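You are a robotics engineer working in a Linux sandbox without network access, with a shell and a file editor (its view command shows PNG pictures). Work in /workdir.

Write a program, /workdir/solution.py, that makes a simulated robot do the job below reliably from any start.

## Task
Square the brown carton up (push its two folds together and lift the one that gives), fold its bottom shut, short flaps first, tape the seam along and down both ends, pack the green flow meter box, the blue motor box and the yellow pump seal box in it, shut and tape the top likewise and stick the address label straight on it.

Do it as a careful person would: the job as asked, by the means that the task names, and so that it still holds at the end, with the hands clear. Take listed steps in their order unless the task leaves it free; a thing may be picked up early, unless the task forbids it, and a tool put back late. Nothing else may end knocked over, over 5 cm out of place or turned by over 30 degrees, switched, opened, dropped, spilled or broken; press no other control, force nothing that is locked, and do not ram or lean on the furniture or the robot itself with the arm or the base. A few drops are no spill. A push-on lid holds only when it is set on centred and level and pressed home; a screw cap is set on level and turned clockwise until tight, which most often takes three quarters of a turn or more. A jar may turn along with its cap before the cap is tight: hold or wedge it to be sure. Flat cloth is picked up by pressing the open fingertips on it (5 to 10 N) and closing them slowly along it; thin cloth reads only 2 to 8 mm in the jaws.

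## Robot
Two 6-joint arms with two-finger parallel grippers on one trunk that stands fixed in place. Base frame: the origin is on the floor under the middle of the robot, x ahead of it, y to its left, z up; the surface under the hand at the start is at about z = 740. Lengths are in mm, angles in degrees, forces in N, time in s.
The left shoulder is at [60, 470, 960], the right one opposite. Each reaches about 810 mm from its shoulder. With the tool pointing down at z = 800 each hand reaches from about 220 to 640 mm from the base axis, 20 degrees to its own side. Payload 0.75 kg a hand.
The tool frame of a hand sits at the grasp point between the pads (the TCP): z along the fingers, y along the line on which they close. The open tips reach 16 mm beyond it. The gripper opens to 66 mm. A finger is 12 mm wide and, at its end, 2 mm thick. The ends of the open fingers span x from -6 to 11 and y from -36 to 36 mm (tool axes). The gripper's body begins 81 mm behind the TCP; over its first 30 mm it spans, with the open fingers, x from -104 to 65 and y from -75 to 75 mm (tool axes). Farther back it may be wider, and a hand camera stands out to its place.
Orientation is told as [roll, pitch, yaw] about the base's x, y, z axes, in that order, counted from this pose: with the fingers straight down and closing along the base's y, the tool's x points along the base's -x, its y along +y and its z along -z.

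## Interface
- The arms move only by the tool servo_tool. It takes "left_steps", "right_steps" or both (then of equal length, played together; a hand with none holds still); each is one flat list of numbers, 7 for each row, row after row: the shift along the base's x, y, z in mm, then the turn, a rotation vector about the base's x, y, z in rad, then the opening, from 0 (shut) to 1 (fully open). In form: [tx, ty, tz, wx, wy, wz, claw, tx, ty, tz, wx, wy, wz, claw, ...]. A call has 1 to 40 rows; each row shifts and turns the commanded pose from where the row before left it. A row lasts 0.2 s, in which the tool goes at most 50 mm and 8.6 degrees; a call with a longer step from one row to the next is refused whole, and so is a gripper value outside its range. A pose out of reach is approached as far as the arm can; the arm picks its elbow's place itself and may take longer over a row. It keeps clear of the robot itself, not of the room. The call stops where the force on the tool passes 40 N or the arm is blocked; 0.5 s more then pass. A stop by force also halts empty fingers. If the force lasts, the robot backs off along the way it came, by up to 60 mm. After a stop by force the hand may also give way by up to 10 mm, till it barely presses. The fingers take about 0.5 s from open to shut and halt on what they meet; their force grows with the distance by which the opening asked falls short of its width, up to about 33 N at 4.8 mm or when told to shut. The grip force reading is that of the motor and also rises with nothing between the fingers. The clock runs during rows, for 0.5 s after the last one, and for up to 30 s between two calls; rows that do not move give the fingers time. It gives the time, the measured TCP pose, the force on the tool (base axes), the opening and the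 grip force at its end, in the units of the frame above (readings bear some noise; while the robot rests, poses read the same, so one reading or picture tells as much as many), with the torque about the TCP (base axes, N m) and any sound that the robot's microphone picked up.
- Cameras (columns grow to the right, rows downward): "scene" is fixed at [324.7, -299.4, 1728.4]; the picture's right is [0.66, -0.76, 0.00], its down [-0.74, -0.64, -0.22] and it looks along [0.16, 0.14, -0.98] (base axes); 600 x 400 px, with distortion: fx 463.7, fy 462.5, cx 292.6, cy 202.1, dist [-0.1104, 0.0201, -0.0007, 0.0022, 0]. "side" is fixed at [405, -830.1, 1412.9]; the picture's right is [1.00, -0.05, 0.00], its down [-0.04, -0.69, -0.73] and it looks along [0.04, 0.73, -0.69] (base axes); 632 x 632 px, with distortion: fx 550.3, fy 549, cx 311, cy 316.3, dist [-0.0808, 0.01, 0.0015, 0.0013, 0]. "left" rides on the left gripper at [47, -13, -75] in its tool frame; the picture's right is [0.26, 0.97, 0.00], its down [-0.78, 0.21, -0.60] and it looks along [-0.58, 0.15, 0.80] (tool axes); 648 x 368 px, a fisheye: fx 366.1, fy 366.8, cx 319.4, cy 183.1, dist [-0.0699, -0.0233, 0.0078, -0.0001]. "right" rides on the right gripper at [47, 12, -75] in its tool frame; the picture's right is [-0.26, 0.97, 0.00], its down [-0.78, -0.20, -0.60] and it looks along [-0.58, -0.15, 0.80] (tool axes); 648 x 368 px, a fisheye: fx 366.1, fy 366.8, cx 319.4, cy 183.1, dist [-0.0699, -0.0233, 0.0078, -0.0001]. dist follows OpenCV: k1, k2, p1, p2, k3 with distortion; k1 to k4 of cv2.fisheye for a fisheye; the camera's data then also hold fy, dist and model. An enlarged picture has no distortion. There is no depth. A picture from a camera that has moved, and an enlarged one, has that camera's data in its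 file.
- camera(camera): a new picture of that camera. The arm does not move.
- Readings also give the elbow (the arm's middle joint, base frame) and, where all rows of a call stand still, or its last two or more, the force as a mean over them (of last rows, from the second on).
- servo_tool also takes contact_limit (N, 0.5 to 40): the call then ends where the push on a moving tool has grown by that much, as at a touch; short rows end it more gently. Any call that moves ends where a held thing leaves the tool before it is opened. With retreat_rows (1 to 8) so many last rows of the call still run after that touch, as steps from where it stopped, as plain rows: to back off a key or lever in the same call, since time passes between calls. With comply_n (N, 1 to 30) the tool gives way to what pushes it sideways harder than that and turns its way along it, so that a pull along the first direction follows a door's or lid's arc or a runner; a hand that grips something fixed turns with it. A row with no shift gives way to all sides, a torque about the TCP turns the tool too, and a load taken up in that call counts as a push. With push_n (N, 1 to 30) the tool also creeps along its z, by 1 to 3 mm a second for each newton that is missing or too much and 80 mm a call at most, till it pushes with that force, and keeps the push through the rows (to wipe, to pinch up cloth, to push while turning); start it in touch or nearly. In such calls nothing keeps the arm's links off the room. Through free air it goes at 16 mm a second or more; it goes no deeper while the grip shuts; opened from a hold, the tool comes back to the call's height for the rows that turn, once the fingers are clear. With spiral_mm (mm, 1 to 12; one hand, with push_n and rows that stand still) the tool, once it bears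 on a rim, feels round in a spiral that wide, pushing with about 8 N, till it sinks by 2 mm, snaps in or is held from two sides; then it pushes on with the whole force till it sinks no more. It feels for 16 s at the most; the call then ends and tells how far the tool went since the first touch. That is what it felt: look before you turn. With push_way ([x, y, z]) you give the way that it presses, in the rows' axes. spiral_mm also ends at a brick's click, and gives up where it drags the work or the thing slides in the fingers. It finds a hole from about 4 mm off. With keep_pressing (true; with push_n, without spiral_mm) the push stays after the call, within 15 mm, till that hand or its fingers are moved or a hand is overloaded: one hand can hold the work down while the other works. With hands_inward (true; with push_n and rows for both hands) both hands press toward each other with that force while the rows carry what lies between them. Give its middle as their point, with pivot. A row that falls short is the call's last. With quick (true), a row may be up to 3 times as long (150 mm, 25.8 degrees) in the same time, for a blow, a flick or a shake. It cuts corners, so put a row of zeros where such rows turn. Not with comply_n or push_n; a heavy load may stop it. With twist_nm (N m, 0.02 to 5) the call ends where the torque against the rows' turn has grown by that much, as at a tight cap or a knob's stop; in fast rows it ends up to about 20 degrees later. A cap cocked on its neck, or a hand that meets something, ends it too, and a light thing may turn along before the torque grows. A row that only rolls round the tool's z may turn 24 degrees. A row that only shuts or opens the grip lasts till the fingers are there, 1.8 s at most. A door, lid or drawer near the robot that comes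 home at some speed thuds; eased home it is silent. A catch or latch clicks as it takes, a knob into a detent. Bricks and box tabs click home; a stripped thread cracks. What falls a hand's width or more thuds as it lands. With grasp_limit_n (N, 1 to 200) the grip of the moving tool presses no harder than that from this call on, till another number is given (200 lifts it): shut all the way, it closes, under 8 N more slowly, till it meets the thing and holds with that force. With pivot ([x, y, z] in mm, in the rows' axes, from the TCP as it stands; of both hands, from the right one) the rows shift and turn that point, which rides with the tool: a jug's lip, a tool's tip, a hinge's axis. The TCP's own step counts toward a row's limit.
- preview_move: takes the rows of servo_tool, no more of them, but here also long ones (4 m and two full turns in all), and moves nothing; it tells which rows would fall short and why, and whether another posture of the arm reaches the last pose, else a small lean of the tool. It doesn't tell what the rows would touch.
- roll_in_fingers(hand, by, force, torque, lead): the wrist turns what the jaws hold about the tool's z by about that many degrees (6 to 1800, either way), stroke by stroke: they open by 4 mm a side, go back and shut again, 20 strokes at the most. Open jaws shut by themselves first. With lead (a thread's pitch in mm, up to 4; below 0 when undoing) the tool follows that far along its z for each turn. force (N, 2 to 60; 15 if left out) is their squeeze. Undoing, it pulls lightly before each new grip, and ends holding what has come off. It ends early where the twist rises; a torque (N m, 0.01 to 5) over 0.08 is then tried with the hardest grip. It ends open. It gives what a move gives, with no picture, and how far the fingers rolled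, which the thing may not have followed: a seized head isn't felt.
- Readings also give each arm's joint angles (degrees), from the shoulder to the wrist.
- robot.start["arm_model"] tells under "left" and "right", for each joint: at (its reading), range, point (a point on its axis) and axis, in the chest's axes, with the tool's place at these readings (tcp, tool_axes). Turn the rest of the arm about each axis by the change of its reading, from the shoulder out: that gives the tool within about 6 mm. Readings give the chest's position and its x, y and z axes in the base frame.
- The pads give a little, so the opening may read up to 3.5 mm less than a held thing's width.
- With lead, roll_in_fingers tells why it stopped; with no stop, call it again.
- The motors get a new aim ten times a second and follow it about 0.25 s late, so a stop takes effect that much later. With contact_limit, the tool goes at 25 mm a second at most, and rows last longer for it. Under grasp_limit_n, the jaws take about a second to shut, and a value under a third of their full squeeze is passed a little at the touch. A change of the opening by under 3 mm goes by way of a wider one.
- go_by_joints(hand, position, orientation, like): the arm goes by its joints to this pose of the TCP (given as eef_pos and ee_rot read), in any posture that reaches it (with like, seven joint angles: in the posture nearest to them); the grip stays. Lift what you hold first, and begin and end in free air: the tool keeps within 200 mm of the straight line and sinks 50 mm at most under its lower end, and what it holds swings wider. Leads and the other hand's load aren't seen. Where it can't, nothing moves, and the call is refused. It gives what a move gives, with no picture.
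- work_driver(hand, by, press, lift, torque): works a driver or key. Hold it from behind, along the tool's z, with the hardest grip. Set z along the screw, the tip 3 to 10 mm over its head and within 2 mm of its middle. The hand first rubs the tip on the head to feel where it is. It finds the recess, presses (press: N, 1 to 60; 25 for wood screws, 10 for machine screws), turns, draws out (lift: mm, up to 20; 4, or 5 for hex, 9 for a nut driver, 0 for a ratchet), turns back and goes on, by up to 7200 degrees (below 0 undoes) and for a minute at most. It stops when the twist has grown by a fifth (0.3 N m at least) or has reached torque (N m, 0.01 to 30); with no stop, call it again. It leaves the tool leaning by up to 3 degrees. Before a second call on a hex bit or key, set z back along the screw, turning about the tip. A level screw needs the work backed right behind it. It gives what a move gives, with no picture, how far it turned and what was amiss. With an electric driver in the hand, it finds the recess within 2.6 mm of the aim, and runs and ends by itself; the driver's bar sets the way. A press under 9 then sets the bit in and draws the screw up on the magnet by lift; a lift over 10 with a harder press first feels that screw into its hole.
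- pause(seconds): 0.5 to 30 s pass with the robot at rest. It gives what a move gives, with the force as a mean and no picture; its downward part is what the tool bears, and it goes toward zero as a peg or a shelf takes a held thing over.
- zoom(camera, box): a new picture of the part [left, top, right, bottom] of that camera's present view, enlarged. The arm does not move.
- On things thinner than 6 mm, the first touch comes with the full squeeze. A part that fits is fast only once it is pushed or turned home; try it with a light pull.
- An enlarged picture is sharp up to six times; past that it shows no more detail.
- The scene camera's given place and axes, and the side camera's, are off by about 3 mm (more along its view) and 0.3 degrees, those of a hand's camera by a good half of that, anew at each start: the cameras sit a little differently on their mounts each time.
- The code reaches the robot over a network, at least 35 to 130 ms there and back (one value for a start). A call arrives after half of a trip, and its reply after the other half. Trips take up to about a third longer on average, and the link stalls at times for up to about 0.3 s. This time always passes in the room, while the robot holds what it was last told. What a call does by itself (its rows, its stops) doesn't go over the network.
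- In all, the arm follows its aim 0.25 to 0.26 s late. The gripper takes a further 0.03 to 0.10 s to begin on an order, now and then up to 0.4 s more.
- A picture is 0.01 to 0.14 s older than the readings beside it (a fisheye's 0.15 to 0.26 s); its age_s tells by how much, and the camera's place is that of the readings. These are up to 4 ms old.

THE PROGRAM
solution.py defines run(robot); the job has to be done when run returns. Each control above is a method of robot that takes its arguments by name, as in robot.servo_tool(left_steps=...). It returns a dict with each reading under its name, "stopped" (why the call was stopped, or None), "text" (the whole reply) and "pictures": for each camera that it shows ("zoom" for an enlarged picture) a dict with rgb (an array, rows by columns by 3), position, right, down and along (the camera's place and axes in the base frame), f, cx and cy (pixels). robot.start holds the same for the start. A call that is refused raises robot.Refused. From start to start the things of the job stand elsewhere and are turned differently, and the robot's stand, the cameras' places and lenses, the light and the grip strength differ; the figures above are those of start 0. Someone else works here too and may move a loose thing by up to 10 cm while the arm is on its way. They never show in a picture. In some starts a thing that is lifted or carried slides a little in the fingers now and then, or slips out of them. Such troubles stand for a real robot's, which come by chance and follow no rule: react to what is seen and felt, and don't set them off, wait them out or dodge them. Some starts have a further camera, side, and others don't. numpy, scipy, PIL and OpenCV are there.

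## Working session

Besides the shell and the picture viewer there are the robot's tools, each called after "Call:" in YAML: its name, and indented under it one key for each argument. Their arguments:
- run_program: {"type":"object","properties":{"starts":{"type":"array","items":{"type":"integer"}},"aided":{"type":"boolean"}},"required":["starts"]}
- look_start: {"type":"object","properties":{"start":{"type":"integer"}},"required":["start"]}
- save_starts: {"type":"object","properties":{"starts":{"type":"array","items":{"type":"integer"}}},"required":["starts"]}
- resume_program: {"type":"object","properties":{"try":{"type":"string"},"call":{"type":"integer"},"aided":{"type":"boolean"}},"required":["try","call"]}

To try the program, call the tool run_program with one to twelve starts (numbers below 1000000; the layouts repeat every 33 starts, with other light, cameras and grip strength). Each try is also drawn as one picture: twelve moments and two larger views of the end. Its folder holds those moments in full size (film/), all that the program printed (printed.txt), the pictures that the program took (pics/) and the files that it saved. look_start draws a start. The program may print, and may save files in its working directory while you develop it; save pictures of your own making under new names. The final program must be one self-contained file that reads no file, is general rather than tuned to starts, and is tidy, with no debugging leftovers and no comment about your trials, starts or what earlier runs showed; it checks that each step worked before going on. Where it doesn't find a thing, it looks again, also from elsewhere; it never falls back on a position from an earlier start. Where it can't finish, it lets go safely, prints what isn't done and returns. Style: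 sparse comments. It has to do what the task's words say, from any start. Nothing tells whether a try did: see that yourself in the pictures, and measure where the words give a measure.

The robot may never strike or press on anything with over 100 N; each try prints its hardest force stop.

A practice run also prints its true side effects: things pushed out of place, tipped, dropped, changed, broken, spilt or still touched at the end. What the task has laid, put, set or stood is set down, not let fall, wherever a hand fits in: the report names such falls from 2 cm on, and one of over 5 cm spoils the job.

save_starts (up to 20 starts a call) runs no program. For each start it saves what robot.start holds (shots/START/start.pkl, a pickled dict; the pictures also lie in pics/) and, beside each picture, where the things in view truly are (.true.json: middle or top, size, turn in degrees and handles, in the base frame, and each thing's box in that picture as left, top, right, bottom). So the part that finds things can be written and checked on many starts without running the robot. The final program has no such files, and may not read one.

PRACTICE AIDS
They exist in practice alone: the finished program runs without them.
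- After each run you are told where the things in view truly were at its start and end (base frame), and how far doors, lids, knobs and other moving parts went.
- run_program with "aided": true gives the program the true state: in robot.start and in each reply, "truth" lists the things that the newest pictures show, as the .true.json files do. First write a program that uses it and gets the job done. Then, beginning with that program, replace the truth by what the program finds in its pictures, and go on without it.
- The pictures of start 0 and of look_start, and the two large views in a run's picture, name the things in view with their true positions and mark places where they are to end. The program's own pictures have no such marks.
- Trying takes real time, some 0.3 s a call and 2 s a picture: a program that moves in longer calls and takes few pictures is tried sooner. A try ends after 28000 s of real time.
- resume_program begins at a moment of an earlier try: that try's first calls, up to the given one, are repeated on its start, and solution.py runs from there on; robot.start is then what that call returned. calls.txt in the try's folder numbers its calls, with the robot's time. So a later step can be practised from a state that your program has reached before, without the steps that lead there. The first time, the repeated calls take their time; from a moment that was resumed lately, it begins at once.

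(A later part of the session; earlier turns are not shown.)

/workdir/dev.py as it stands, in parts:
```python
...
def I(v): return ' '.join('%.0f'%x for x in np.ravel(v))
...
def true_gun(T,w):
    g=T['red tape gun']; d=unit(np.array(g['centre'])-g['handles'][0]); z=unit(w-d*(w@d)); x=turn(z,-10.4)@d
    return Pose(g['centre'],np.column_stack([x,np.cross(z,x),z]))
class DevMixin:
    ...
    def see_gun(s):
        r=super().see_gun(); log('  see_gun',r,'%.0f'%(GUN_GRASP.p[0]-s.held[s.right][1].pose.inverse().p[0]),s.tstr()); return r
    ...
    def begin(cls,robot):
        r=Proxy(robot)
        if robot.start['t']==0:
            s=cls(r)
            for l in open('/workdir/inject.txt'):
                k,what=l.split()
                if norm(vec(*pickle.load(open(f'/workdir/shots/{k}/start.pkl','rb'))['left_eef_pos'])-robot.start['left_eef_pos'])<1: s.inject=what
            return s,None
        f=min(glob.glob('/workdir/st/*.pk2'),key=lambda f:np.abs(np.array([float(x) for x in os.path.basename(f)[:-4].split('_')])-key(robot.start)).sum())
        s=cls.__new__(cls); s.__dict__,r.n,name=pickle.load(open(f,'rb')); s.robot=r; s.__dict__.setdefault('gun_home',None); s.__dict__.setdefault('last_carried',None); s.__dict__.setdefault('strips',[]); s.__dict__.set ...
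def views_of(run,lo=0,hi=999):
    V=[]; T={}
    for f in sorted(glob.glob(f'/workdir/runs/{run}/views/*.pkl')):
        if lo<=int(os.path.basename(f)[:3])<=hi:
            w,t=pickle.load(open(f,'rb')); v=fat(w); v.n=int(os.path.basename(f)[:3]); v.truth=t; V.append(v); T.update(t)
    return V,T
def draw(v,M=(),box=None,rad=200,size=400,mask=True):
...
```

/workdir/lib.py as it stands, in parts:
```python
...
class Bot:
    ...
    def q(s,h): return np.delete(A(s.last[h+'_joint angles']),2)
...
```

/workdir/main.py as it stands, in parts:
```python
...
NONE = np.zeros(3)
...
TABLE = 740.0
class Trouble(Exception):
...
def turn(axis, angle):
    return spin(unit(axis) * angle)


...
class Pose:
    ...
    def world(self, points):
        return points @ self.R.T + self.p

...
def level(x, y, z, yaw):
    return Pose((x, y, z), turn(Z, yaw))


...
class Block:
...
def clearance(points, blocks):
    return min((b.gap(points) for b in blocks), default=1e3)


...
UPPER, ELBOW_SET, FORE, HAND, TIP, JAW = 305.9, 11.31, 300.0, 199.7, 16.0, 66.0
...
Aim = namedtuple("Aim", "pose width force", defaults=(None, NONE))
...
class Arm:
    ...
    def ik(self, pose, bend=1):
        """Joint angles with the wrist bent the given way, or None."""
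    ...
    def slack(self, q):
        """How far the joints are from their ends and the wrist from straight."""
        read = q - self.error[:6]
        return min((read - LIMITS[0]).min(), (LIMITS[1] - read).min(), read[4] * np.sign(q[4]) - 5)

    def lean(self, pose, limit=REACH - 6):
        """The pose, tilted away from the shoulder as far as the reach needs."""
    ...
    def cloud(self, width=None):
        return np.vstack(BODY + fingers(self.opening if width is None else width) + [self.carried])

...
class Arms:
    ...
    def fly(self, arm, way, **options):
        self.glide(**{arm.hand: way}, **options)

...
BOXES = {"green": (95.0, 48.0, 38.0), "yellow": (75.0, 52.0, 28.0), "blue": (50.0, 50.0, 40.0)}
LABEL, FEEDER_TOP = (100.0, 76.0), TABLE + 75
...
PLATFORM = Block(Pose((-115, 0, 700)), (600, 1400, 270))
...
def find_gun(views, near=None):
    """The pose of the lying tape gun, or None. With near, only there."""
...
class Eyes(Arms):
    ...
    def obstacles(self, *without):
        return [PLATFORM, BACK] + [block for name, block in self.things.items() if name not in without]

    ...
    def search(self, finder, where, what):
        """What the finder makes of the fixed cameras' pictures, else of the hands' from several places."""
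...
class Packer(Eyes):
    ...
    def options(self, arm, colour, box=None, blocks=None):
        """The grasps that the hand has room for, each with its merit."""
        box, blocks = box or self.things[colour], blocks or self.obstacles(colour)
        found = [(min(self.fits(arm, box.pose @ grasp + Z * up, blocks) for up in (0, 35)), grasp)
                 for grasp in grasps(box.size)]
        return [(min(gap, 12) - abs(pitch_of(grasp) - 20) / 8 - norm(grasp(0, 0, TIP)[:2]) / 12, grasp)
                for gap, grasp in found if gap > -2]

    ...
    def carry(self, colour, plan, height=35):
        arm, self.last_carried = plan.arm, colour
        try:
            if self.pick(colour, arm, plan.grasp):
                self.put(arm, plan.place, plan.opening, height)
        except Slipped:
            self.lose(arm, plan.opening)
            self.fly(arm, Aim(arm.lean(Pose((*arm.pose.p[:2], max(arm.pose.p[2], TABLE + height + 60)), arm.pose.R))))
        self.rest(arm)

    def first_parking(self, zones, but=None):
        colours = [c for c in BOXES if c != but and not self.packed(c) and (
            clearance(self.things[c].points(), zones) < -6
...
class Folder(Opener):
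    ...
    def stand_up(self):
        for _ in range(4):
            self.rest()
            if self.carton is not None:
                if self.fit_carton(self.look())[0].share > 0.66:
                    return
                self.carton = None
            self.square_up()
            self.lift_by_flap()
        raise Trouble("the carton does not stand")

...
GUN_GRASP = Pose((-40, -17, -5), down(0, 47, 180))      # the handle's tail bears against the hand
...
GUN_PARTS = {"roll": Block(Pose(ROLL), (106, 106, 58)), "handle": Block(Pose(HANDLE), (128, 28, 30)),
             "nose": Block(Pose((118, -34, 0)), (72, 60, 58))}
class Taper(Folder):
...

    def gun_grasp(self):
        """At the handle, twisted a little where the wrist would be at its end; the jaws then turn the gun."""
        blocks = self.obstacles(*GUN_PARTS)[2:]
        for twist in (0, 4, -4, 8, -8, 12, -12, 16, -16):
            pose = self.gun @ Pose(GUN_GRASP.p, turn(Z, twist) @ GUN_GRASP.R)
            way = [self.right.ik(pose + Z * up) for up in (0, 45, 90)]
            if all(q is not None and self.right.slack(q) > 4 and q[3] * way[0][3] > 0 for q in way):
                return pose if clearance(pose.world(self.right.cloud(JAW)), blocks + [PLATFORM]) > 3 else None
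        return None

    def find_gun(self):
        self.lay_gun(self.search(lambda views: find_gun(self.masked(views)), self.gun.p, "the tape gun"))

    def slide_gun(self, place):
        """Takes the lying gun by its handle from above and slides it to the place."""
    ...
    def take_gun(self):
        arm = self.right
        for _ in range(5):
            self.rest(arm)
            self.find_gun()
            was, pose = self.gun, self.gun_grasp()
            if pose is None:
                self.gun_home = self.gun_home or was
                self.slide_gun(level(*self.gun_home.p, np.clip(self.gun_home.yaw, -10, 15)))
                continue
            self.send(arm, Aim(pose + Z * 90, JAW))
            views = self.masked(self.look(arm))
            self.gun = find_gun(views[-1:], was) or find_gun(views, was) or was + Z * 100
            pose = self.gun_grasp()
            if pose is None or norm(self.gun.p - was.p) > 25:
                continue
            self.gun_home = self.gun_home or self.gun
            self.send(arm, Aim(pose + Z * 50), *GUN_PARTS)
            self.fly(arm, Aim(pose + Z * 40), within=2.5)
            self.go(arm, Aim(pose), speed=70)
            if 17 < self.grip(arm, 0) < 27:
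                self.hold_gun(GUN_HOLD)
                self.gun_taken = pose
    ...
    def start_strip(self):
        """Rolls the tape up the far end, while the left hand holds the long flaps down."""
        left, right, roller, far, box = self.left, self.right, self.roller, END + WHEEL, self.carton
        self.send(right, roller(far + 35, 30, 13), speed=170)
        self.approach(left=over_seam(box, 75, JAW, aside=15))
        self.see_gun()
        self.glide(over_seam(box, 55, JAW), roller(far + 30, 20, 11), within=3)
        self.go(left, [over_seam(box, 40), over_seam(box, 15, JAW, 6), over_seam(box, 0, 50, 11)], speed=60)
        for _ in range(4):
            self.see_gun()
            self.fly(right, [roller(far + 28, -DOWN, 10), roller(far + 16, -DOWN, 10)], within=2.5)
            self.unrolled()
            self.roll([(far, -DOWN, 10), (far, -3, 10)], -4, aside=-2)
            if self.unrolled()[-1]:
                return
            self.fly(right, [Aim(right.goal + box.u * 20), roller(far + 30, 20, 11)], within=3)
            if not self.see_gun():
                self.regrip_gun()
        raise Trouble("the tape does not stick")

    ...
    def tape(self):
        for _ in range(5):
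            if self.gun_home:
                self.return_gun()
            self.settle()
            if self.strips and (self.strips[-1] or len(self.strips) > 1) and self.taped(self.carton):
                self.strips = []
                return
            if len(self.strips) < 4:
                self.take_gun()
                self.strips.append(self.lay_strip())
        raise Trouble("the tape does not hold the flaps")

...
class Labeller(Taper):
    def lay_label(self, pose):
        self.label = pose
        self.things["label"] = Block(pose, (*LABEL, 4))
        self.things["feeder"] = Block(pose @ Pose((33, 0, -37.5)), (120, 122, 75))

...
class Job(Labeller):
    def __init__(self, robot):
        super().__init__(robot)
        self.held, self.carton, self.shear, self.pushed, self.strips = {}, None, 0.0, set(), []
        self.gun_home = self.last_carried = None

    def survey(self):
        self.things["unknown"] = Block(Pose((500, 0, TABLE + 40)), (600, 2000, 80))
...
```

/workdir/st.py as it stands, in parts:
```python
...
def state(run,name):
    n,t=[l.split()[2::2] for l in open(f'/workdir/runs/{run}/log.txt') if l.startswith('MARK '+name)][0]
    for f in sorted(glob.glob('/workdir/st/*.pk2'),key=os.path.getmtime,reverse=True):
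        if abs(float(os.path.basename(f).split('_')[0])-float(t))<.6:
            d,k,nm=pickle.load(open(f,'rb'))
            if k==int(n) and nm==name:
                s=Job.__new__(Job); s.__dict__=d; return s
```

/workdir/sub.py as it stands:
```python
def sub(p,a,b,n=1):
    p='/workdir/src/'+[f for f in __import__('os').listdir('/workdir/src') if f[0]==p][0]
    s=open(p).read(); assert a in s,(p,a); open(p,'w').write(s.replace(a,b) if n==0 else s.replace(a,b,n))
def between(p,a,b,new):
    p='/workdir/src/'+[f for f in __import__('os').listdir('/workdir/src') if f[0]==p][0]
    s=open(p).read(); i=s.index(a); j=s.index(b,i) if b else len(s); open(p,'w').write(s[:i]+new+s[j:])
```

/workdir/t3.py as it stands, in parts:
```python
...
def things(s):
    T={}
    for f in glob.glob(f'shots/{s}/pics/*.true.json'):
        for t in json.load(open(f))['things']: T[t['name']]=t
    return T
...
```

```bash
cd /workdir; sed -n '/start_strip/,$p' runs/082_start31/log.txt | cut -c1-200 | head -36; grep -c . runs/082_start3/log.txt; sed -n '/MARK shut1/,$p' runs/082_start3/log.txt | cut -c1-210 | sed -n '14,36p'
```

```text
#275 394s start_strip:1877 R 524 -197 1140 e -2 -1 -4 r1 w22 f17 | c 398 -125 871 y148 t90 bb=51 fb=51 lb=88 rb=88 G 155 8 30 13 -3 est 153 -1 26 13 -0 
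#276 399s approach:1601 L 357 -82 1017 e -3 -0 -0 r0 w66 f15 | c 398 -125 871 y148 t90 bb=51 fb=51 lb=88 rb=88 G 154 8 30 13 -3 est 153 -1 27 13 -0 
  fit approach 0.83 1369 395 -124 -31 1 52 85 50 82 0.1s | c 398 -125 871 y148 t90 bb=51 fb=51 lb=88 rb=88 G 154 8 30 13 -3 est 153 -1 27 13 -0
  see_gun True -2 c 398 -125 871 y148 t90 bb=51 fb=51 lb=88 rb=88 G 154 12 30 13 -4 est 154 7 29 13 -2
#280 401s start_strip:1880 L 349 -95 997 e 2 2 -0 r0 w66 f16 | R 524 -199 1128 e -2 1 4 r1 w22 f18 | c 398 -125 871 y148 t90 bb=51 fb=51 lb=88 rb=88 G 145 6 26 10 -2 est 148 2 24 11 -1 
#281 402s start_strip:1880 R 524 -199 1128 e -1 0 -1 r0 w22 f18 | c 398 -125 871 y148 t90 bb=51 fb=51 lb=88 rb=88 G 151 2 20 11 -1 est 150 -1 19 11 0 
#282 404s start_strip:1881 L 349 -95 942 e -2 1 2 r0 w49 f20 F 0 0 -11 | c 396 -126 871 y148 t90 G 152 3 21 11 -1 est 151 -1 20 11 0 
  see_gun True -4 c 396 -126 871 y148 t90 G 152 3 21 11 -1 est 150 1 22 11 -0
#284 405s start_strip:1884 R 515 -194 1052 e 0 -0 -2 r0 w22 f15 | c 396 -126 871 y148 t90 G 137 4 -57 10 -1 est 136 -0 -56 10 0 
  rips [0]
#285 409s roll:1867 R 500 -187 1103 e -5 4 -1 r4 w23 f13 F -3 2 0 | c 396 -126 871 y148 t90 G 120 4 -6 12 -1 est 104 2 -4 7 -1 
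  rips [0]
#286 410s start_strip:1889 R 524 -200 1126 e 1 -2 3 r0 w22 f19 | c 396 -126 871 y148 t90 G 154 1 20 12 -1 est 152 0 23 11 -0 
#287 411s start_strip:1889 R 524 -200 1126 e -0 0 -3 r0 w22 f3 | c 396 -126 871 y148 t90 G 153 3 15 12 -0 est 151 0 17 11 0 
  see_gun True -4 c 396 -126 871 y148 t90 G 152 2 14 12 -0 est 151 1 17 11 -0
  see_gun True -2 c 396 -126 871 y148 t90 G 152 1 14 12 0 est 151 1 15 11 -0
#290 413s start_strip:1884 R 514 -194 1055 e -2 0 -0 r0 w22 f15 | c 396 -126 871 y148 t90 G 137 -1 -54 11 0 est 134 -1 -54 10 0 
  rips [0]
#291 416s roll:1867 R 500 -187 1106 e -4 4 2 r4 w23 f10 F -3 2 0 | c 396 -126 871 y148 t90 G 119 2 -3 12 -0 est 104 2 -1 7 -1 
  rips [0]
#292 417s start_strip:1889 R 524 -200 1129 e 1 -3 3 r0 w22 f18 | c 396 -126 871 y148 t90 G 156 -2 20 12 0 est 153 -1 23 11 -0 
#293 418s start_strip:1889 R 524 -200 1129 e -1 2 -1 r0 w22 f1 | c 396 -126 871 y148 t90 G 149 2 16 11 -0 est 148 1 19 11 0 
  see_gun True 0 c 396 -126 871 y148 t90 G 150 -0 16 12 1 est 149 0 17 11 0
  see_gun True 1 c 396 -126 871 y148 t90 G 150 -1 16 12 1 est 149 0 16 11 1
#296 420s start_strip:1884 R 513 -195 1057 e -1 0 -2 r0 w22 f15 | c 396 -126 871 y148 t90 G 138 -1 -55 11 0 est 136 -0 -56 10 0 
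  rips [0]
#297 423s roll:1867 R 499 -188 1108 e -5 3 1 r4 w23 f11 F -3 2 0 | c 396 -126 871 y148 t90 G 121 1 -3 12 -1 est 104 1 -2 7 -1  heard: rip
  rips [1]
#298 426s lay_strip:1898 R 474 -171 1133 e 0 0 -1 r1 w22 f15 F -0 0 0 | c 396 -126 871 y148 t90 G 101 -1 20 13 0 est 99 1 21 12 -0 
#299 427s roll:1867 R 469 -165 1123 e -1 -1 0 r1 w22 f13 F -1 1 -6 | c 396 -126 871 y148 t90 G 95 -1 11 13 0 est 93 1 12 13 -0  heard: snap, rip
#300 430s roll:1867 R 423 -137 1123 e -3 -3 1 r2 w22 f12 F -1 1 -7 | c 396 -126 871 y148 t90 G 40 -6 11 14 1 est 39 -1 13 14 -0  heard: rip, rip
#301 434s lay_strip:1902 L 428 -70 955 e -3 -2 1 r0 w20 f19 | c 397 -124 871 y148 t90 G 41 -5 10 14 0 est 38 -1 13 14 -0 
#302 435s lay_strip:1904 L 428 -70 940 e 1 2 2 r1 w20 f22 F 0 0 -12 | c 397 -124 871 y148 t90 G 39 -7 11 14 1 est 38 -1 13 14 -0 
#304 445s roll:1867 R 241 -25 1099 e -5 0 -4 r4 w23 f10 F -1 1 -7 | c 397 -124 871 y148 t90 G -91 -8 11 42 0 est -107 1 3 37 -1  heard: rip
#305 449s lay_strip:1906 R 177 11 1041 e 1 -2 1 r0 w22 f2 F 0 0 -1 | c 397 -124 871 y148 t90 G -129 -3 -25 52 -0 est -126 -1 -17 54 -0 
  rips [0, 10]
203
#236 341s start_strip:1880 R 527 -203 1125 e -1 4 1 r0 w22 f18 | c 398 -129 871 y148 t90 bb=50 fb=51 lb=88 rb=88 G 146 12 20 11 -2 est 147 3 21 11 -0 
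#237 342s start_strip:1880 R 527 -203 1125 e 1 -1 -3 r0 w22 f17 | c 398 -129 871 y148 t90 bb=50 fb=51 lb=88 rb=88 G 148 8 17 10 -2 est 151 -1 17 11 0 
#238 344s start_strip:1881 L 351 -101 942 e -3 1 1 r1 w50 f19 F 0 0 -11 | c 398 -128 871 y148 t90 G 150 7 17 11 -2 est 152 -2 17 11 0 
  see_gun True -6 c 398 -128 871 y148 t90 G 150 7 17 11 -2 est 152 3 18 11 -1
#240 346s start_strip:1884 R 518 -198 1050 e -2 1 0 r0 w22 f16 | c 398 -128 871 y148 t90 G 132 3 -55 10 -1 est 134 -1 -54 10 0 
  rips [0]
#241 347s start_strip:1886 R 516 -197 1051 e 1 -3 9 r1 w27 f7 | c 398 -128 871 y148 t90 bb=90 fb=90 lb=90 lw=90 rb=90  heard: thud
#243 349s start_strip:1886 R 516 -197 1051 e 0 -2 11 r2 w0 f2 | c 399 -129 871 y148 t90 bb=88 fb=88 lb=90 lw=89 rb=90 STOP stopped in row 2 (right hand): the held thing left the tool; the commanded pose is now 
TROUBLE Slipped('a thing slipped out of the fingers') tape:1953 lay_strip:79 lay_strip:1897 start_strip:1886
#246 350s release:1126 R 516 -198 1061 e -1 -0 15 r2 w40 f6 | c 399 -129 871 y148 t90 bb=88 fb=88 lb=90 lw=89 rb=90 
#247 352s recover:2148 L 339 -84 1063 e 5 -10 44 r5 w50 f9 | c 398 -130 871 y148 t90 bb=53 fb=53 lb=88 lw=89 rb=88 
#248 358s recover:2152 L 318 590 1044 e 0 -1 -1 r0 w50 f8 | c 398 -130 871 y148 t90 bb=53 fb=53 lb=88 lw=89 rb=88 
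#249 362s recover:2152 R 318 -590 1044 e -1 -1 13 r1 w40 f8 | c 398 -130 871 y148 t90 bb=53 
#252 365s search:872 R 526 -264 1074 e 1 3 1 r0 w40 f16 | c 398 -130 871 y148 t90 bb=53 fb=53 lb=88 lw=89 rb=88 
#254 367s search:872 R 370 -267 1083 e 0 -2 -2 r1 w40 f8 | c 398 -130 871 y148 t90 bb=53 fb=53 lb=88 lw=89 rb=88 
#257 378s search:872 R 287 -172 1091 e 0 0 -1 r1 w40 f7 | c 398 -130 871 y148 t90 bb=53 fb=53 lb=88 lw=89 rb=88 
#259 386s search:876 R 318 -590 1044 e -3 -0 5 r1 w40 f3 | c 398 -130 871 y148 t90 bb=53 
#262 390s search:872 L 440 90 1094 e -4 -2 1 r1 w50 f17 | c 398 -130 871 y148 t90 bb=53 fb=53 lb=88 lw=89 rb=88 
#264 392s search:872 L 363 -16 1090 e 3 1 -3 r1 w50 f12 | c 398 -130 871 y148 t90 bb=53 fb=53 lb=88 lw=89 rb=88 
#266 403s search:872 L 364 94 1098 e 2 1 2 r1 w50 f10 | c 398 -130 871 y148 t90 bb=53 fb=53 lb=88 lw=89 rb=88 
#268 410s search:876 L 318 590 1044 e -0 -1 0 r0 w50 f8 | c 398 -130 871 y148 t90 bb=53 
TROUBLE Trouble('cannot find the tape gun') tape:1946 return_gun:1962 find_gun:1765 search:882
#275 413s search:872 R 526 -264 1074 e -1 0 -3 r1 w40 f15 | c 398 -130 871 y148 t90 bb=53 fb=53 lb=88 lw=89 rb=88 
```

```bash
cd /workdir; cat > t55.py <<'E'
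import re,glob,sys
for f in sorted(sum((glob.glob(f'runs/{r}_start*/log.txt') for r in sys.argv[1:]),[])):
    prev=None; out=[]
    for L in open(f):
        m=re.search(r' e (\S+) (\S+) (\S+) r(\d+) w(\d+) f(\d+).*G (-?\d+) (-?\d+) (-?\d+) (-?\d+) (-?\d+) est (-?\d+) (-?\d+) (-?\d+) (-?\d+) (-?\d+)(.*)',L)
        if m and ' roll:' in L and int(m[7])>110 and int(m[9])<10 and prev:
            out.append(f"pre {prev[7]}/{prev[12]} w{prev[9]} > {m[7]}/{m[12]} l{m[10]}/{m[15]} e{m[1]},{m[2]} r{m[4]} {m[17].count('rip')}{'s'*m[17].count('snap')}")
        if m: prev=m
    print(f[5:16].replace('start','').rstrip('/l'),' | '.join(out))
E
./py t55.py 082; grep -o "grip[a-z ]*[0-9.]*" runs/082_start31/printed.txt | head -2; ls runs/082_start31 | head -20
```

```text
082_16 pre 136/138 w-54 > 121/107 l11/7 e-3,2 r4 2 | pre 135/136 w-55 > 114/104 l11/7 e-6,5 r4 2
082_21 
082_22 pre 141/138 w-53 > 120/107 l11/7 e-4,1 r4 2 | pre 139/135 w-52 > 119/107 l11/7 e-4,1 r4 3s
082_24 pre 141/136 w-56 > 118/103 l11/7 e-5,6 r4 2
082_25 pre 134/133 w-53 > 120/109 l10/7 e-2,-2 r4 2 | pre 135/136 w-51 > 115/108 l10/7 e-4,0 r4 2
082_26 pre 138/136 w-54 > 120/104 l11/7 e-5,4 r4 2 | pre 139/136 w-56 > 120/107 l10/7 e-3,3 r4 3s
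082_27 pre 133/135 w-55 > 122/110 l10/7 e-1,-2 r4 2 | pre 140/138 w-52 > 121/110 l10/7 e-1,-2 r4 2
082_29 pre 138/136 w-54 > 120/109 l10/7 e-2,-1 r4 2 | pre 139/137 w-53 > 118/110 l9/7 e-1,0 r4 2
082_3 
082_31 pre 137/136 w-57 > 120/104 l12/7 e-5,4 r4 0 | pre 137/134 w-54 > 119/104 l12/7 e-4,4 r4 0 | pre 138/136 w-55 > 121/104 l12/7 e-5,3 r4 1 | pre 135/136 w-54 > 121/103 l13/7 e-6,5 r4 1 | pre 137/136 w-54 > 119/102 l12/6 e-5,4 r4 1 | pre 134/135 w-54 > 121/105 l13/7 e-4,3 r4 1
082_32 pre 134/136 w-55 > 121/105 l12/7 e-5,2 r4 2 | pre 137/137 w-54 > 119/104 l12/7 e-5,2 r4 2
082_7 pre 134/134 w-65 > 122/106 l11/7 e-4,2 r4 2 | pre 136/136 w-55 > 120/104 l12/7 e-4,6 r4 2
calls.txt
film
film.png
log.txt
pics
printed.txt
solution.py
views
```

```bash
cd /workdir; cat > t56.py <<'E'
from dev import *
ims=[]
for run,lo,hi,c,r in (('082_start3',249,252,(540,-220,780),220),('082_start21',54,58,(450,50,780),150),('082_start24',199,203,(400,-620,770),220)):
    V,T=views_of(run,lo,hi)
    for v in V[:3]:
        ims.append(draw(v,[],c,r,380,False)); cv2.putText(ims[-1],f'{run} {v.n}{v.name}',(5,20),0,.6,(0,0,255),2)
    print(T.get('red tape gun'))
cv2.imwrite('v/a.png',np.vstack([np.hstack((ims+[ims[0]*0]*4)[i:i+4]) for i in range(0,len(ims),4)]))
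E
./py t56.py
```

```text
None
{'name': 'red tape gun', 'centre': [449.0, -666.0, 769.0], 'size': [307.0, 125.0, 58.0], 'yaw': 10.0, 'tilt': 0, 'foot_top_z': [740.0, 798.0], 'handles': [[360.0, -699.0, 769.0]]}
{'name': 'red tape gun', 'centre': [399.0, -616.0, 769.0], 'size': [307.0, 125.0, 58.0], 'yaw': 10.0, 'tilt': 0, 'foot_top_z': [740.0, 798.0], 'handles': [[310.0, -649.0, 769.0]]}
```

View /workdir/v/a.png

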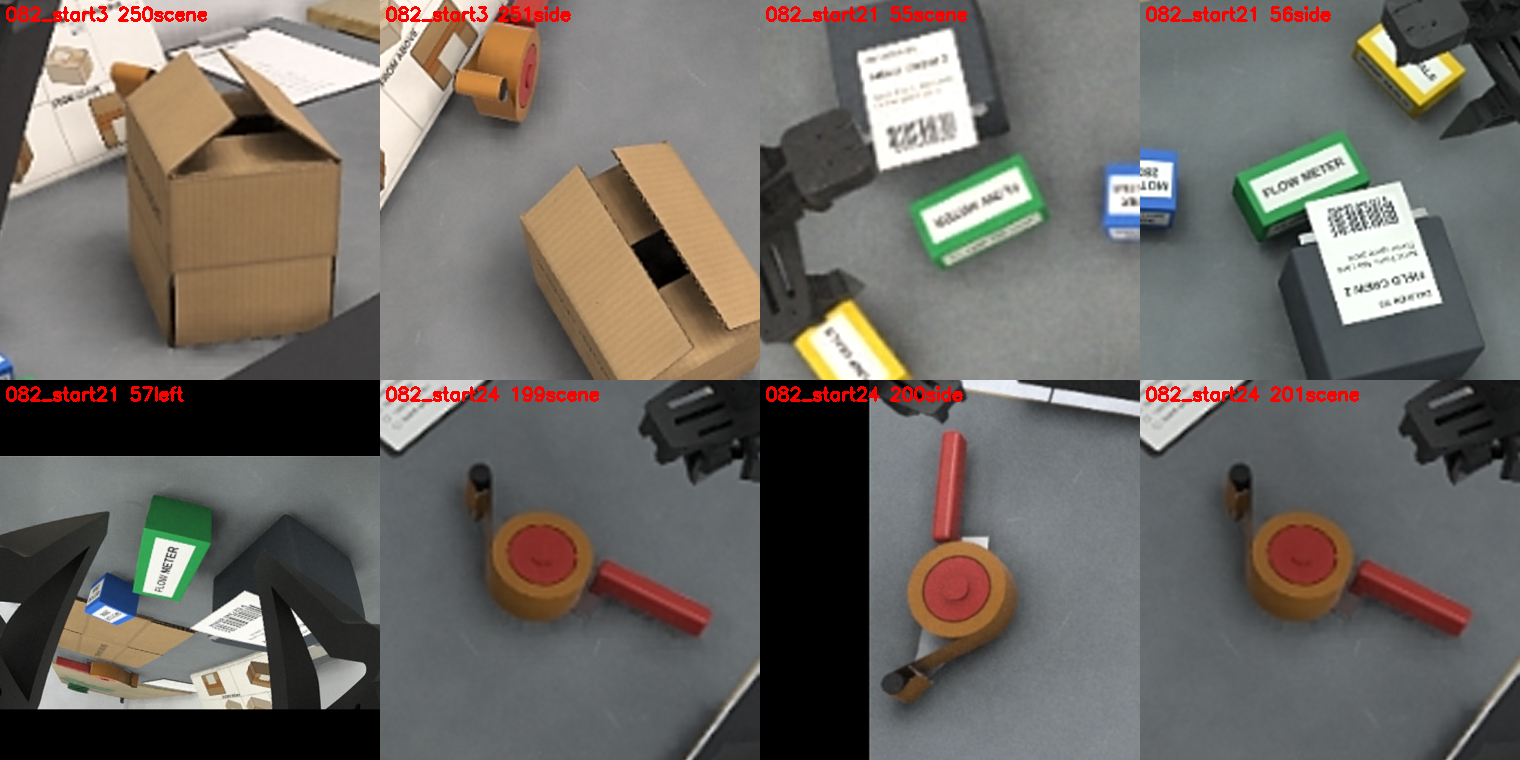

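```bash
cd /workdir; cat st.py; cat > t57.py <<'E'
from st import *
s=state('082_start24','shut1')
print(I(s.gun.p),s.gun.yaw,s.right.error)
def show(gun):
    blocks=s.obstacles(*GUN_PARTS)[2:]; o=[]
    for twist in (0,4,-4,8,-8,12,-12,16,-16):
        pose=gun@Pose(GUN_GRASP.p,turn(Z,twist)@GUN_GRASP.R)
        way=[s.right.ik(pose+Z*up) for up in (0,45,90)]
        print(twist,[q is not None and I(q)+' s%.0f'%s.right.slack(q) for q in way],'%.0f'%clearance(pose.world(s.right.cloud(JAW)),blocks+[PLATFORM]))
show(s.gun)
E
./py t57.py; sed -n '/MARK shut1/,$p' runs/082_start24/log.txt | cut -c1-170 | grep -v "^  fit" | grep -n "take_gun:18\|see_gun\|roll\|rips\|stuck" | head -20
```

```text
from dev import *
def state(run,name):
    n,t=[l.split()[2::2] for l in open(f'/workdir/runs/{run}/log.txt') if l.startswith('MARK '+name)][0]
    for f in sorted(glob.glob('/workdir/st/*.pk2'),key=os.path.getmtime,reverse=True):
        if abs(float(os.path.basename(f).split('_')[0])-float(t))<.6:
            d,k,nm=pickle.load(open(f,'rb'))
            if k==int(n) and nm==name:
                s=Job.__new__(Job); s.__dict__=d; return s
390 -615 769 9.660512348600612 [ 0.72 -0.05  0.01 -1.27  1.84 -1.28 -0.42 -0.91  0.26  2.85]
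0 ['-52 28 142 109 43 12 s32', '-52 17 144 99 41 26 s30', '-52 7 143 86 40 43 s31'] 2
4 ['-53 29 140 103 44 15 s34', '-53 18 142 93 42 28 s32', '-53 8 141 82 43 43 s33'] 2
-4 ['-51 28 144 116 43 10 s30', '-51 16 145 106 39 24 s29', '-51 6 145 92 38 42 s29'] 2
8 ['-54 29 138 96 44 17 s36', '-54 19 140 87 44 30 s34', '-54 9 139 77 45 44 s35'] 4
-8 ['-49 28 146 123 43 8 s28', '-49 16 147 113 38 22 s27', '-49 5 147 98 35 40 s27'] 3
12 ['-55 30 136 90 45 19 s38', '-55 20 138 82 46 31 s36', '-55 10 137 73 48 44 s37'] 6
-12 ['-48 27 147 131 43 6 s27', '-48 15 149 120 37 19 s25', '-48 4 148 104 33 38 s26'] 3
16 ['-55 30 134 85 46 21 s38', '-55 21 136 77 48 33 s38', '-55 12 135 69 51 44 s39'] 9
-16 ['-46 27 148 138 44 4 s26', '-46 15 150 128 36 16 s24', '-46 3 150 112 30 36 s23'] 2
41:TROUBLE Trouble('the right hand does not get hold of the tape gun') tape:1952 take_gun:1815
83:TROUBLE Trouble('the right hand does not get hold of the tape gun') tape:1952 take_gun:1815
125:TROUBLE Trouble('the right hand does not get hold of the tape gun') tape:1952 take_gun:1815
154:#409 592s take_gun:1803 R 356 -634 814 e -0 -1 0 r1 w66 f5 | c 407 -126 871 y148 t90 
155:#410 593s take_gun:1804 R 356 -634 804 e 1 -2 0 r1 w66 f7 | c 407 -126 871 y148 t90 
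156:#411 594s take_gun:1805 R 356 -634 764 e 1 1 1 r1 w66 f7 | C 452 -57 871 y148 
157:#412 596s take_gun:1806 R 356 -634 764 e 1 1 1 r1 w22 f8 | C 452 -57 871 y148 
158:#413 598s take_gun:1811 R 356 -634 854 e 1 1 1 r1 w22 f12 | c 407 -126 871 y148 t90 
161:  see_gun True 17 c 407 -126 871 y148 t90 bb=51 fb=51 lb=88 rb=88 G 161 17 21 14 -3 est 158 12 14 13 -2
164:  see_gun True 8 c 408 -124 871 y147 t90 G 153 7 27 11 -1 est 149 6 29 11 -1
167:  rips [0]
168:#424 621s roll:1867 R 504 -187 1115 e -5 6 6 r4 w22 f15 F -3 2 0 | c 408 -124 871 y147 t90 G 118 4 1 11 -1 est 103 5 3 7 -1  heard: rip, rip
169:  rips [2]
171:#426 625s roll:1867 R 474 -164 1130 e -4 1 0 r1 w22 f13 F -1 1 -6 | c 408 -124 871 y147 t90 G 97 -0 10 14 1 est 89 0 12 13 0 
172:#427 628s roll:1867 R 428 -135 1130 e -5 1 0 r2 w22 f14 F -1 1 -7 | c 408 -124 871 y147 t90 G 42 -2 10 14 1 est 36 -1 12 14 0  heard: rip, rip
```

```bash
cd /workdir; cat > ed3.py <<'E'
from sub import *
between('i','    def gun_grasp(self):','    def find_gun(self):','''    def gun_grasp(self, gun):
        """At the handle, twisted a little where the hand lacks room; the jaws then turn the gun."""
        blocks = self.obstacles(*GUN_PARTS)[2:] + [PLATFORM]
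        for twist in (0, 4, -4, 8, -8, 12, -12, 16, -16):
            pose = gun @ Pose(GUN_GRASP.p, turn(Z, twist) @ GUN_GRASP.R)
            way = [self.right.ik(pose + Z * up) for up in (0, 45, 90)]
            reached = all(q is not None and self.right.slack(q) > 4 and q[3] * way[0][3] > 0 for q in way)
            if reached and clearance(pose.world(self.right.cloud(JAW)), blocks) > 2:
                return pose
        return None

    def handy_place(self, home):
        """Where near its home the gun can be taken."""
        shifts = sorted(itertools.product(range(-45, 46, 15), range(-45, 46, 15), [0]), key=norm)
        for shift, yaw in itertools.product(shifts, (np.clip(home.yaw, -10, 15), 5)):
            place = level(*home.p + shift, yaw)
            if all(self.gun_grasp(place + off) for off in (NONE, X * 8, -X * 8, Y * 8, -Y * 8)):
                return place
        raise Trouble("the right hand does not reach the tape gun")

''')
sub('i','was, pose = self.gun, self.gun_grasp()','was, pose = self.gun, self.gun_grasp(self.gun)')
sub('i','self.slide_gun(level(*self.gun_home.p, np.clip(self.gun_home.yaw, -10, 15)))','self.slide_gun(self.handy_place(self.gun_home))')
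sub('i','            pose = self.gun_grasp()\n','            pose = self.gun_grasp(self.gun)\n')
sub('i','''        for _ in range(4):
            self.see_gun()
''','''        for tries in range(4):
            self.see_gun()
''')
sub('i','(far, -3, 10)], -4, aside=-2)','(far, -3, 10)], -min(4.7 + 0.6 * (tries + len(self.strips)), 6), aside=-2)')
sub('i','(self.strips[-1] or len(self.strips) > 1)','(any(self.strips) or len(self.strips) > 2)')
sub('j','''        self.things["label"] = Block(pose, (*LABEL, 4))
''','''        self.things["label"] = Block(pose - Z * 10, (LABEL[0] + 10, LABEL[1] + 10, 26))
''')
sub('f','''                for gap, grasp in found if gap > -2]''','''                for gap, grasp in found if gap > self.leeway[colour]]''')
sub('f','''            self.fly(arm, Aim(arm.lean(Pose((*arm.pose.p[:2], max(arm.pose.p[2], TABLE + height + 60)), arm.pose.R))))
''','''            self.fly(arm, Aim(arm.lean(Pose((*arm.pose.p[:2], max(arm.pose.p[2], TABLE + height + 60)), arm.pose.R))))
        except Trouble:
            self.leeway[colour] = min(self.leeway[colour] + 4, 6)
            raise
''')
sub('k','''        self.gun_home = self.last_carried = None
''','''        self.gun_home = self.last_carried = None
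        self.leeway = dict.fromkeys(BOXES, -2)      # the least gap at which a hand goes for a box
''')
E
./py ed3.py && ./mk; sed -i "s/s.__dict__.setdefault('strips',\[\]);/s.__dict__.setdefault('strips',[]); s.__dict__.setdefault('leeway',dict.fromkeys(BOXES,-2));/" dev.py; : > inject.txt; sed -n 70,120p dry.py; (S=1 N=2 timeout 550 ./py dry.py 2>&1 | grep -v "r-table" | cut -c1-200 > d1.txt); grep -v "=> ok" d1.txt | head -40; grep -c "=> ok" d1.txt; grep "^21 " d1.txt
```

```text
        s.rng=np.random.default_rng([s.k,SEED])
        for _ in range(50*bool(SEED)):
            c=list(BOXES)[s.rng.integers(3)]; b=s.things[c]; n=Block(level(*(b.pose.p+turn(Z,s.rng.uniform(0,360))@X*s.rng.uniform(30,100)),b.pose.yaw+s.rng.normal()*15),b.size)
            if clearance(n.points(),s.obstacles(c))>8 and n.pose.p[0]>EDGE+20 and n.pose.p[1]<340: s.things[c]=n; break
    def plan_packing(s,c):
        p=super().plan_packing(c)
        if p: s.picks+=' [%.0f]'%min(s.fits(s.right,p.place@p.grasp+Z*up,s.obstacles(c,'carton')+panels(s.carton,s.flaps),p.opening) for up in(0,25,50))
        return p
    def put(s,a,place,*r):
        s.picks+='>'+I(place.p[:2]).replace(' ',','); c=s.held[a][0]; super().put(a,place,*r)
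        if SEED: b=s.things[c]; s.things[c]=Block(level(*(b.pose.p+s.rng.normal(size=3)*(3,3,0)),b.pose.yaw+s.rng.normal()*3),b.size)
    def roll_over(s):
        super().roll_over()
        if SEED: s.stand(level(*(s.carton.p+s.rng.normal(size=3)*(6,6,0)),s.carton.yaw+s.rng.normal()*2),s.flaps)
    def move(s,left=None,right=None,**o):
        for a,w in zip(s.both,(left,right)):
            for x in (w if isinstance(w,list) else [w] if w else []):
                if a.stretch(x.pose)>REACH+10: s.notes.append(f'{s.caller()} {a.hand} stretch {a.stretch(x.pose):.0f}')
        return super().move(left,right,**o)
    def slide(s,w,f):
        s.picks+=' slide'+''.join(h[0] for h in w); super().slide(w,f)
    def dragx(s):
        s.picks+=' drag'; super().drag()
if __name__=='__main__':
    ks=[int(a) for a in sys.argv[1:]] or range(33); Dry.verbose=bool(os.environ.get('V'))
    for k in ks:
        s=Dry(Fake(k)); s.setup(k); t0=time.time(); end='ok'
        for name,step in s.steps():
            try: step()
            except Trouble as e: end=f'{name}: {e} @ {traceback.extract_tb(e.__traceback__)[1].name}:{[f.lineno for f in traceback.extract_tb(e.__traceback__)[1:4]]}'; break
        op=getattr(s,'opening_place',s.base)
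        print(k,f'{s.t:.0f}s',I([*op.p[:2],op.yaw,s.unease(op)]),s.picks[:150],'=>',end); 
        for n in list(dict.fromkeys(s.notes))[:int(os.environ.get('N',8))]: print('     ',n)
0
```

```bash
cd /workdir; ls -la d1.txt main.py; wc -l d1.txt; grep -n "handy_place\|leeway" main.py | head; pgrep -af dry.py; cat py; (time S=1 N=2 timeout 120 ./py -u dry.py 21 24) 2>&1 | cut -c1-220 | tail -12
```

```text
-rw-r--r-- 1 agent agent      0 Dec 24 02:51 d1.txt
-rw-r--r-- 1 agent agent 107645 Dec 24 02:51 main.py
0 d1.txt
969:                for gap, grasp in found if gap > self.leeway[colour]]
1146:            self.leeway[colour] = min(self.leeway[colour] + 4, 6)
1768:    def handy_place(self, home):
1807:                self.slide_gun(self.handy_place(self.gun_home))
2110:        self.leeway = dict.fromkeys(BOXES, -2)      # the least gap at which a hand goes for a box
#!/bin/bash
PYTHONPATH=/workdir:$PYTHONPATH exec python3 "$@"
21 834s 390 -150 -80 138  Lb38>459,170 slidel Lg22>369,278 slider slidelr Ly22>459,278 Lg22>333,152 [10] Rg22>445,-117 Lb22>333,152 [8] Rb30>375,-75 Ly22>333,152 [2] Ry30>397, => ok
      release:1126 {'r-table': -13}
      take_label:2023 {'l-label': -8}
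24 752s 420 -210 -90 30  Ly22>441,260 slidelr Lg22>315,170 [9] Rg30>444,-99 [7] Rb22>373,-59 Ly22>333,152 [2] Ry30>397,-161 => ok
      release:1126 {'r-table': -13}
      take_label:2024 {'l-label': -11}

real	0m38.496s
user	0m37.486s
sys	0m0.205s
```

```bash
cd /workdir; (S=1 N=3 timeout 500 ./py -u dry.py $(seq 0 16) > d1.txt 2>&1 &  S=1 N=3 timeout 500 ./py -u dry.py $(seq 17 32) > d2.txt 2>&1; wait); cat d1.txt d2.txt | grep -v "release.*r-table\|take_label.*l-label" > d3.txt; grep -c "=> ok" d3.txt; awk '/=>/{k=$1} !/=> ok/{print k": "$0}' d3.txt | cut -c1-220 | head -30
```

```text
32
5:       pop:1379 {'r-roll': -2}
6: 6 45s 420 -150 -90 0  Ly22>441,170 Lg22>351,296 => squaring the carton: the boxes stay in the way @ square_up:[1436, 1364, 1172]
12:       pick:1104 {'l-label': 1}
13:       put_gun:1865 {'r-back': 1}
13:       put_gun:1866 {'r-back': 2}
19:       put:1118 {'r-label': -5}
19:       put:1119 {'r-label': -3}
19:       put:1120 {'r-label': 2}
20:       take_gun:1824 {'r-back': -13}
20:       put_gun:1863 {'r-back': -1}
20:       put_gun:1864 {'r-back': -13}
29:       pick:1112 {'l-label': -5}
29:       put:1118 {'l-label': 0}
30:       pick:1104 {'l-label': -1}
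32:       pick:1112 {'l-label': -5}
```

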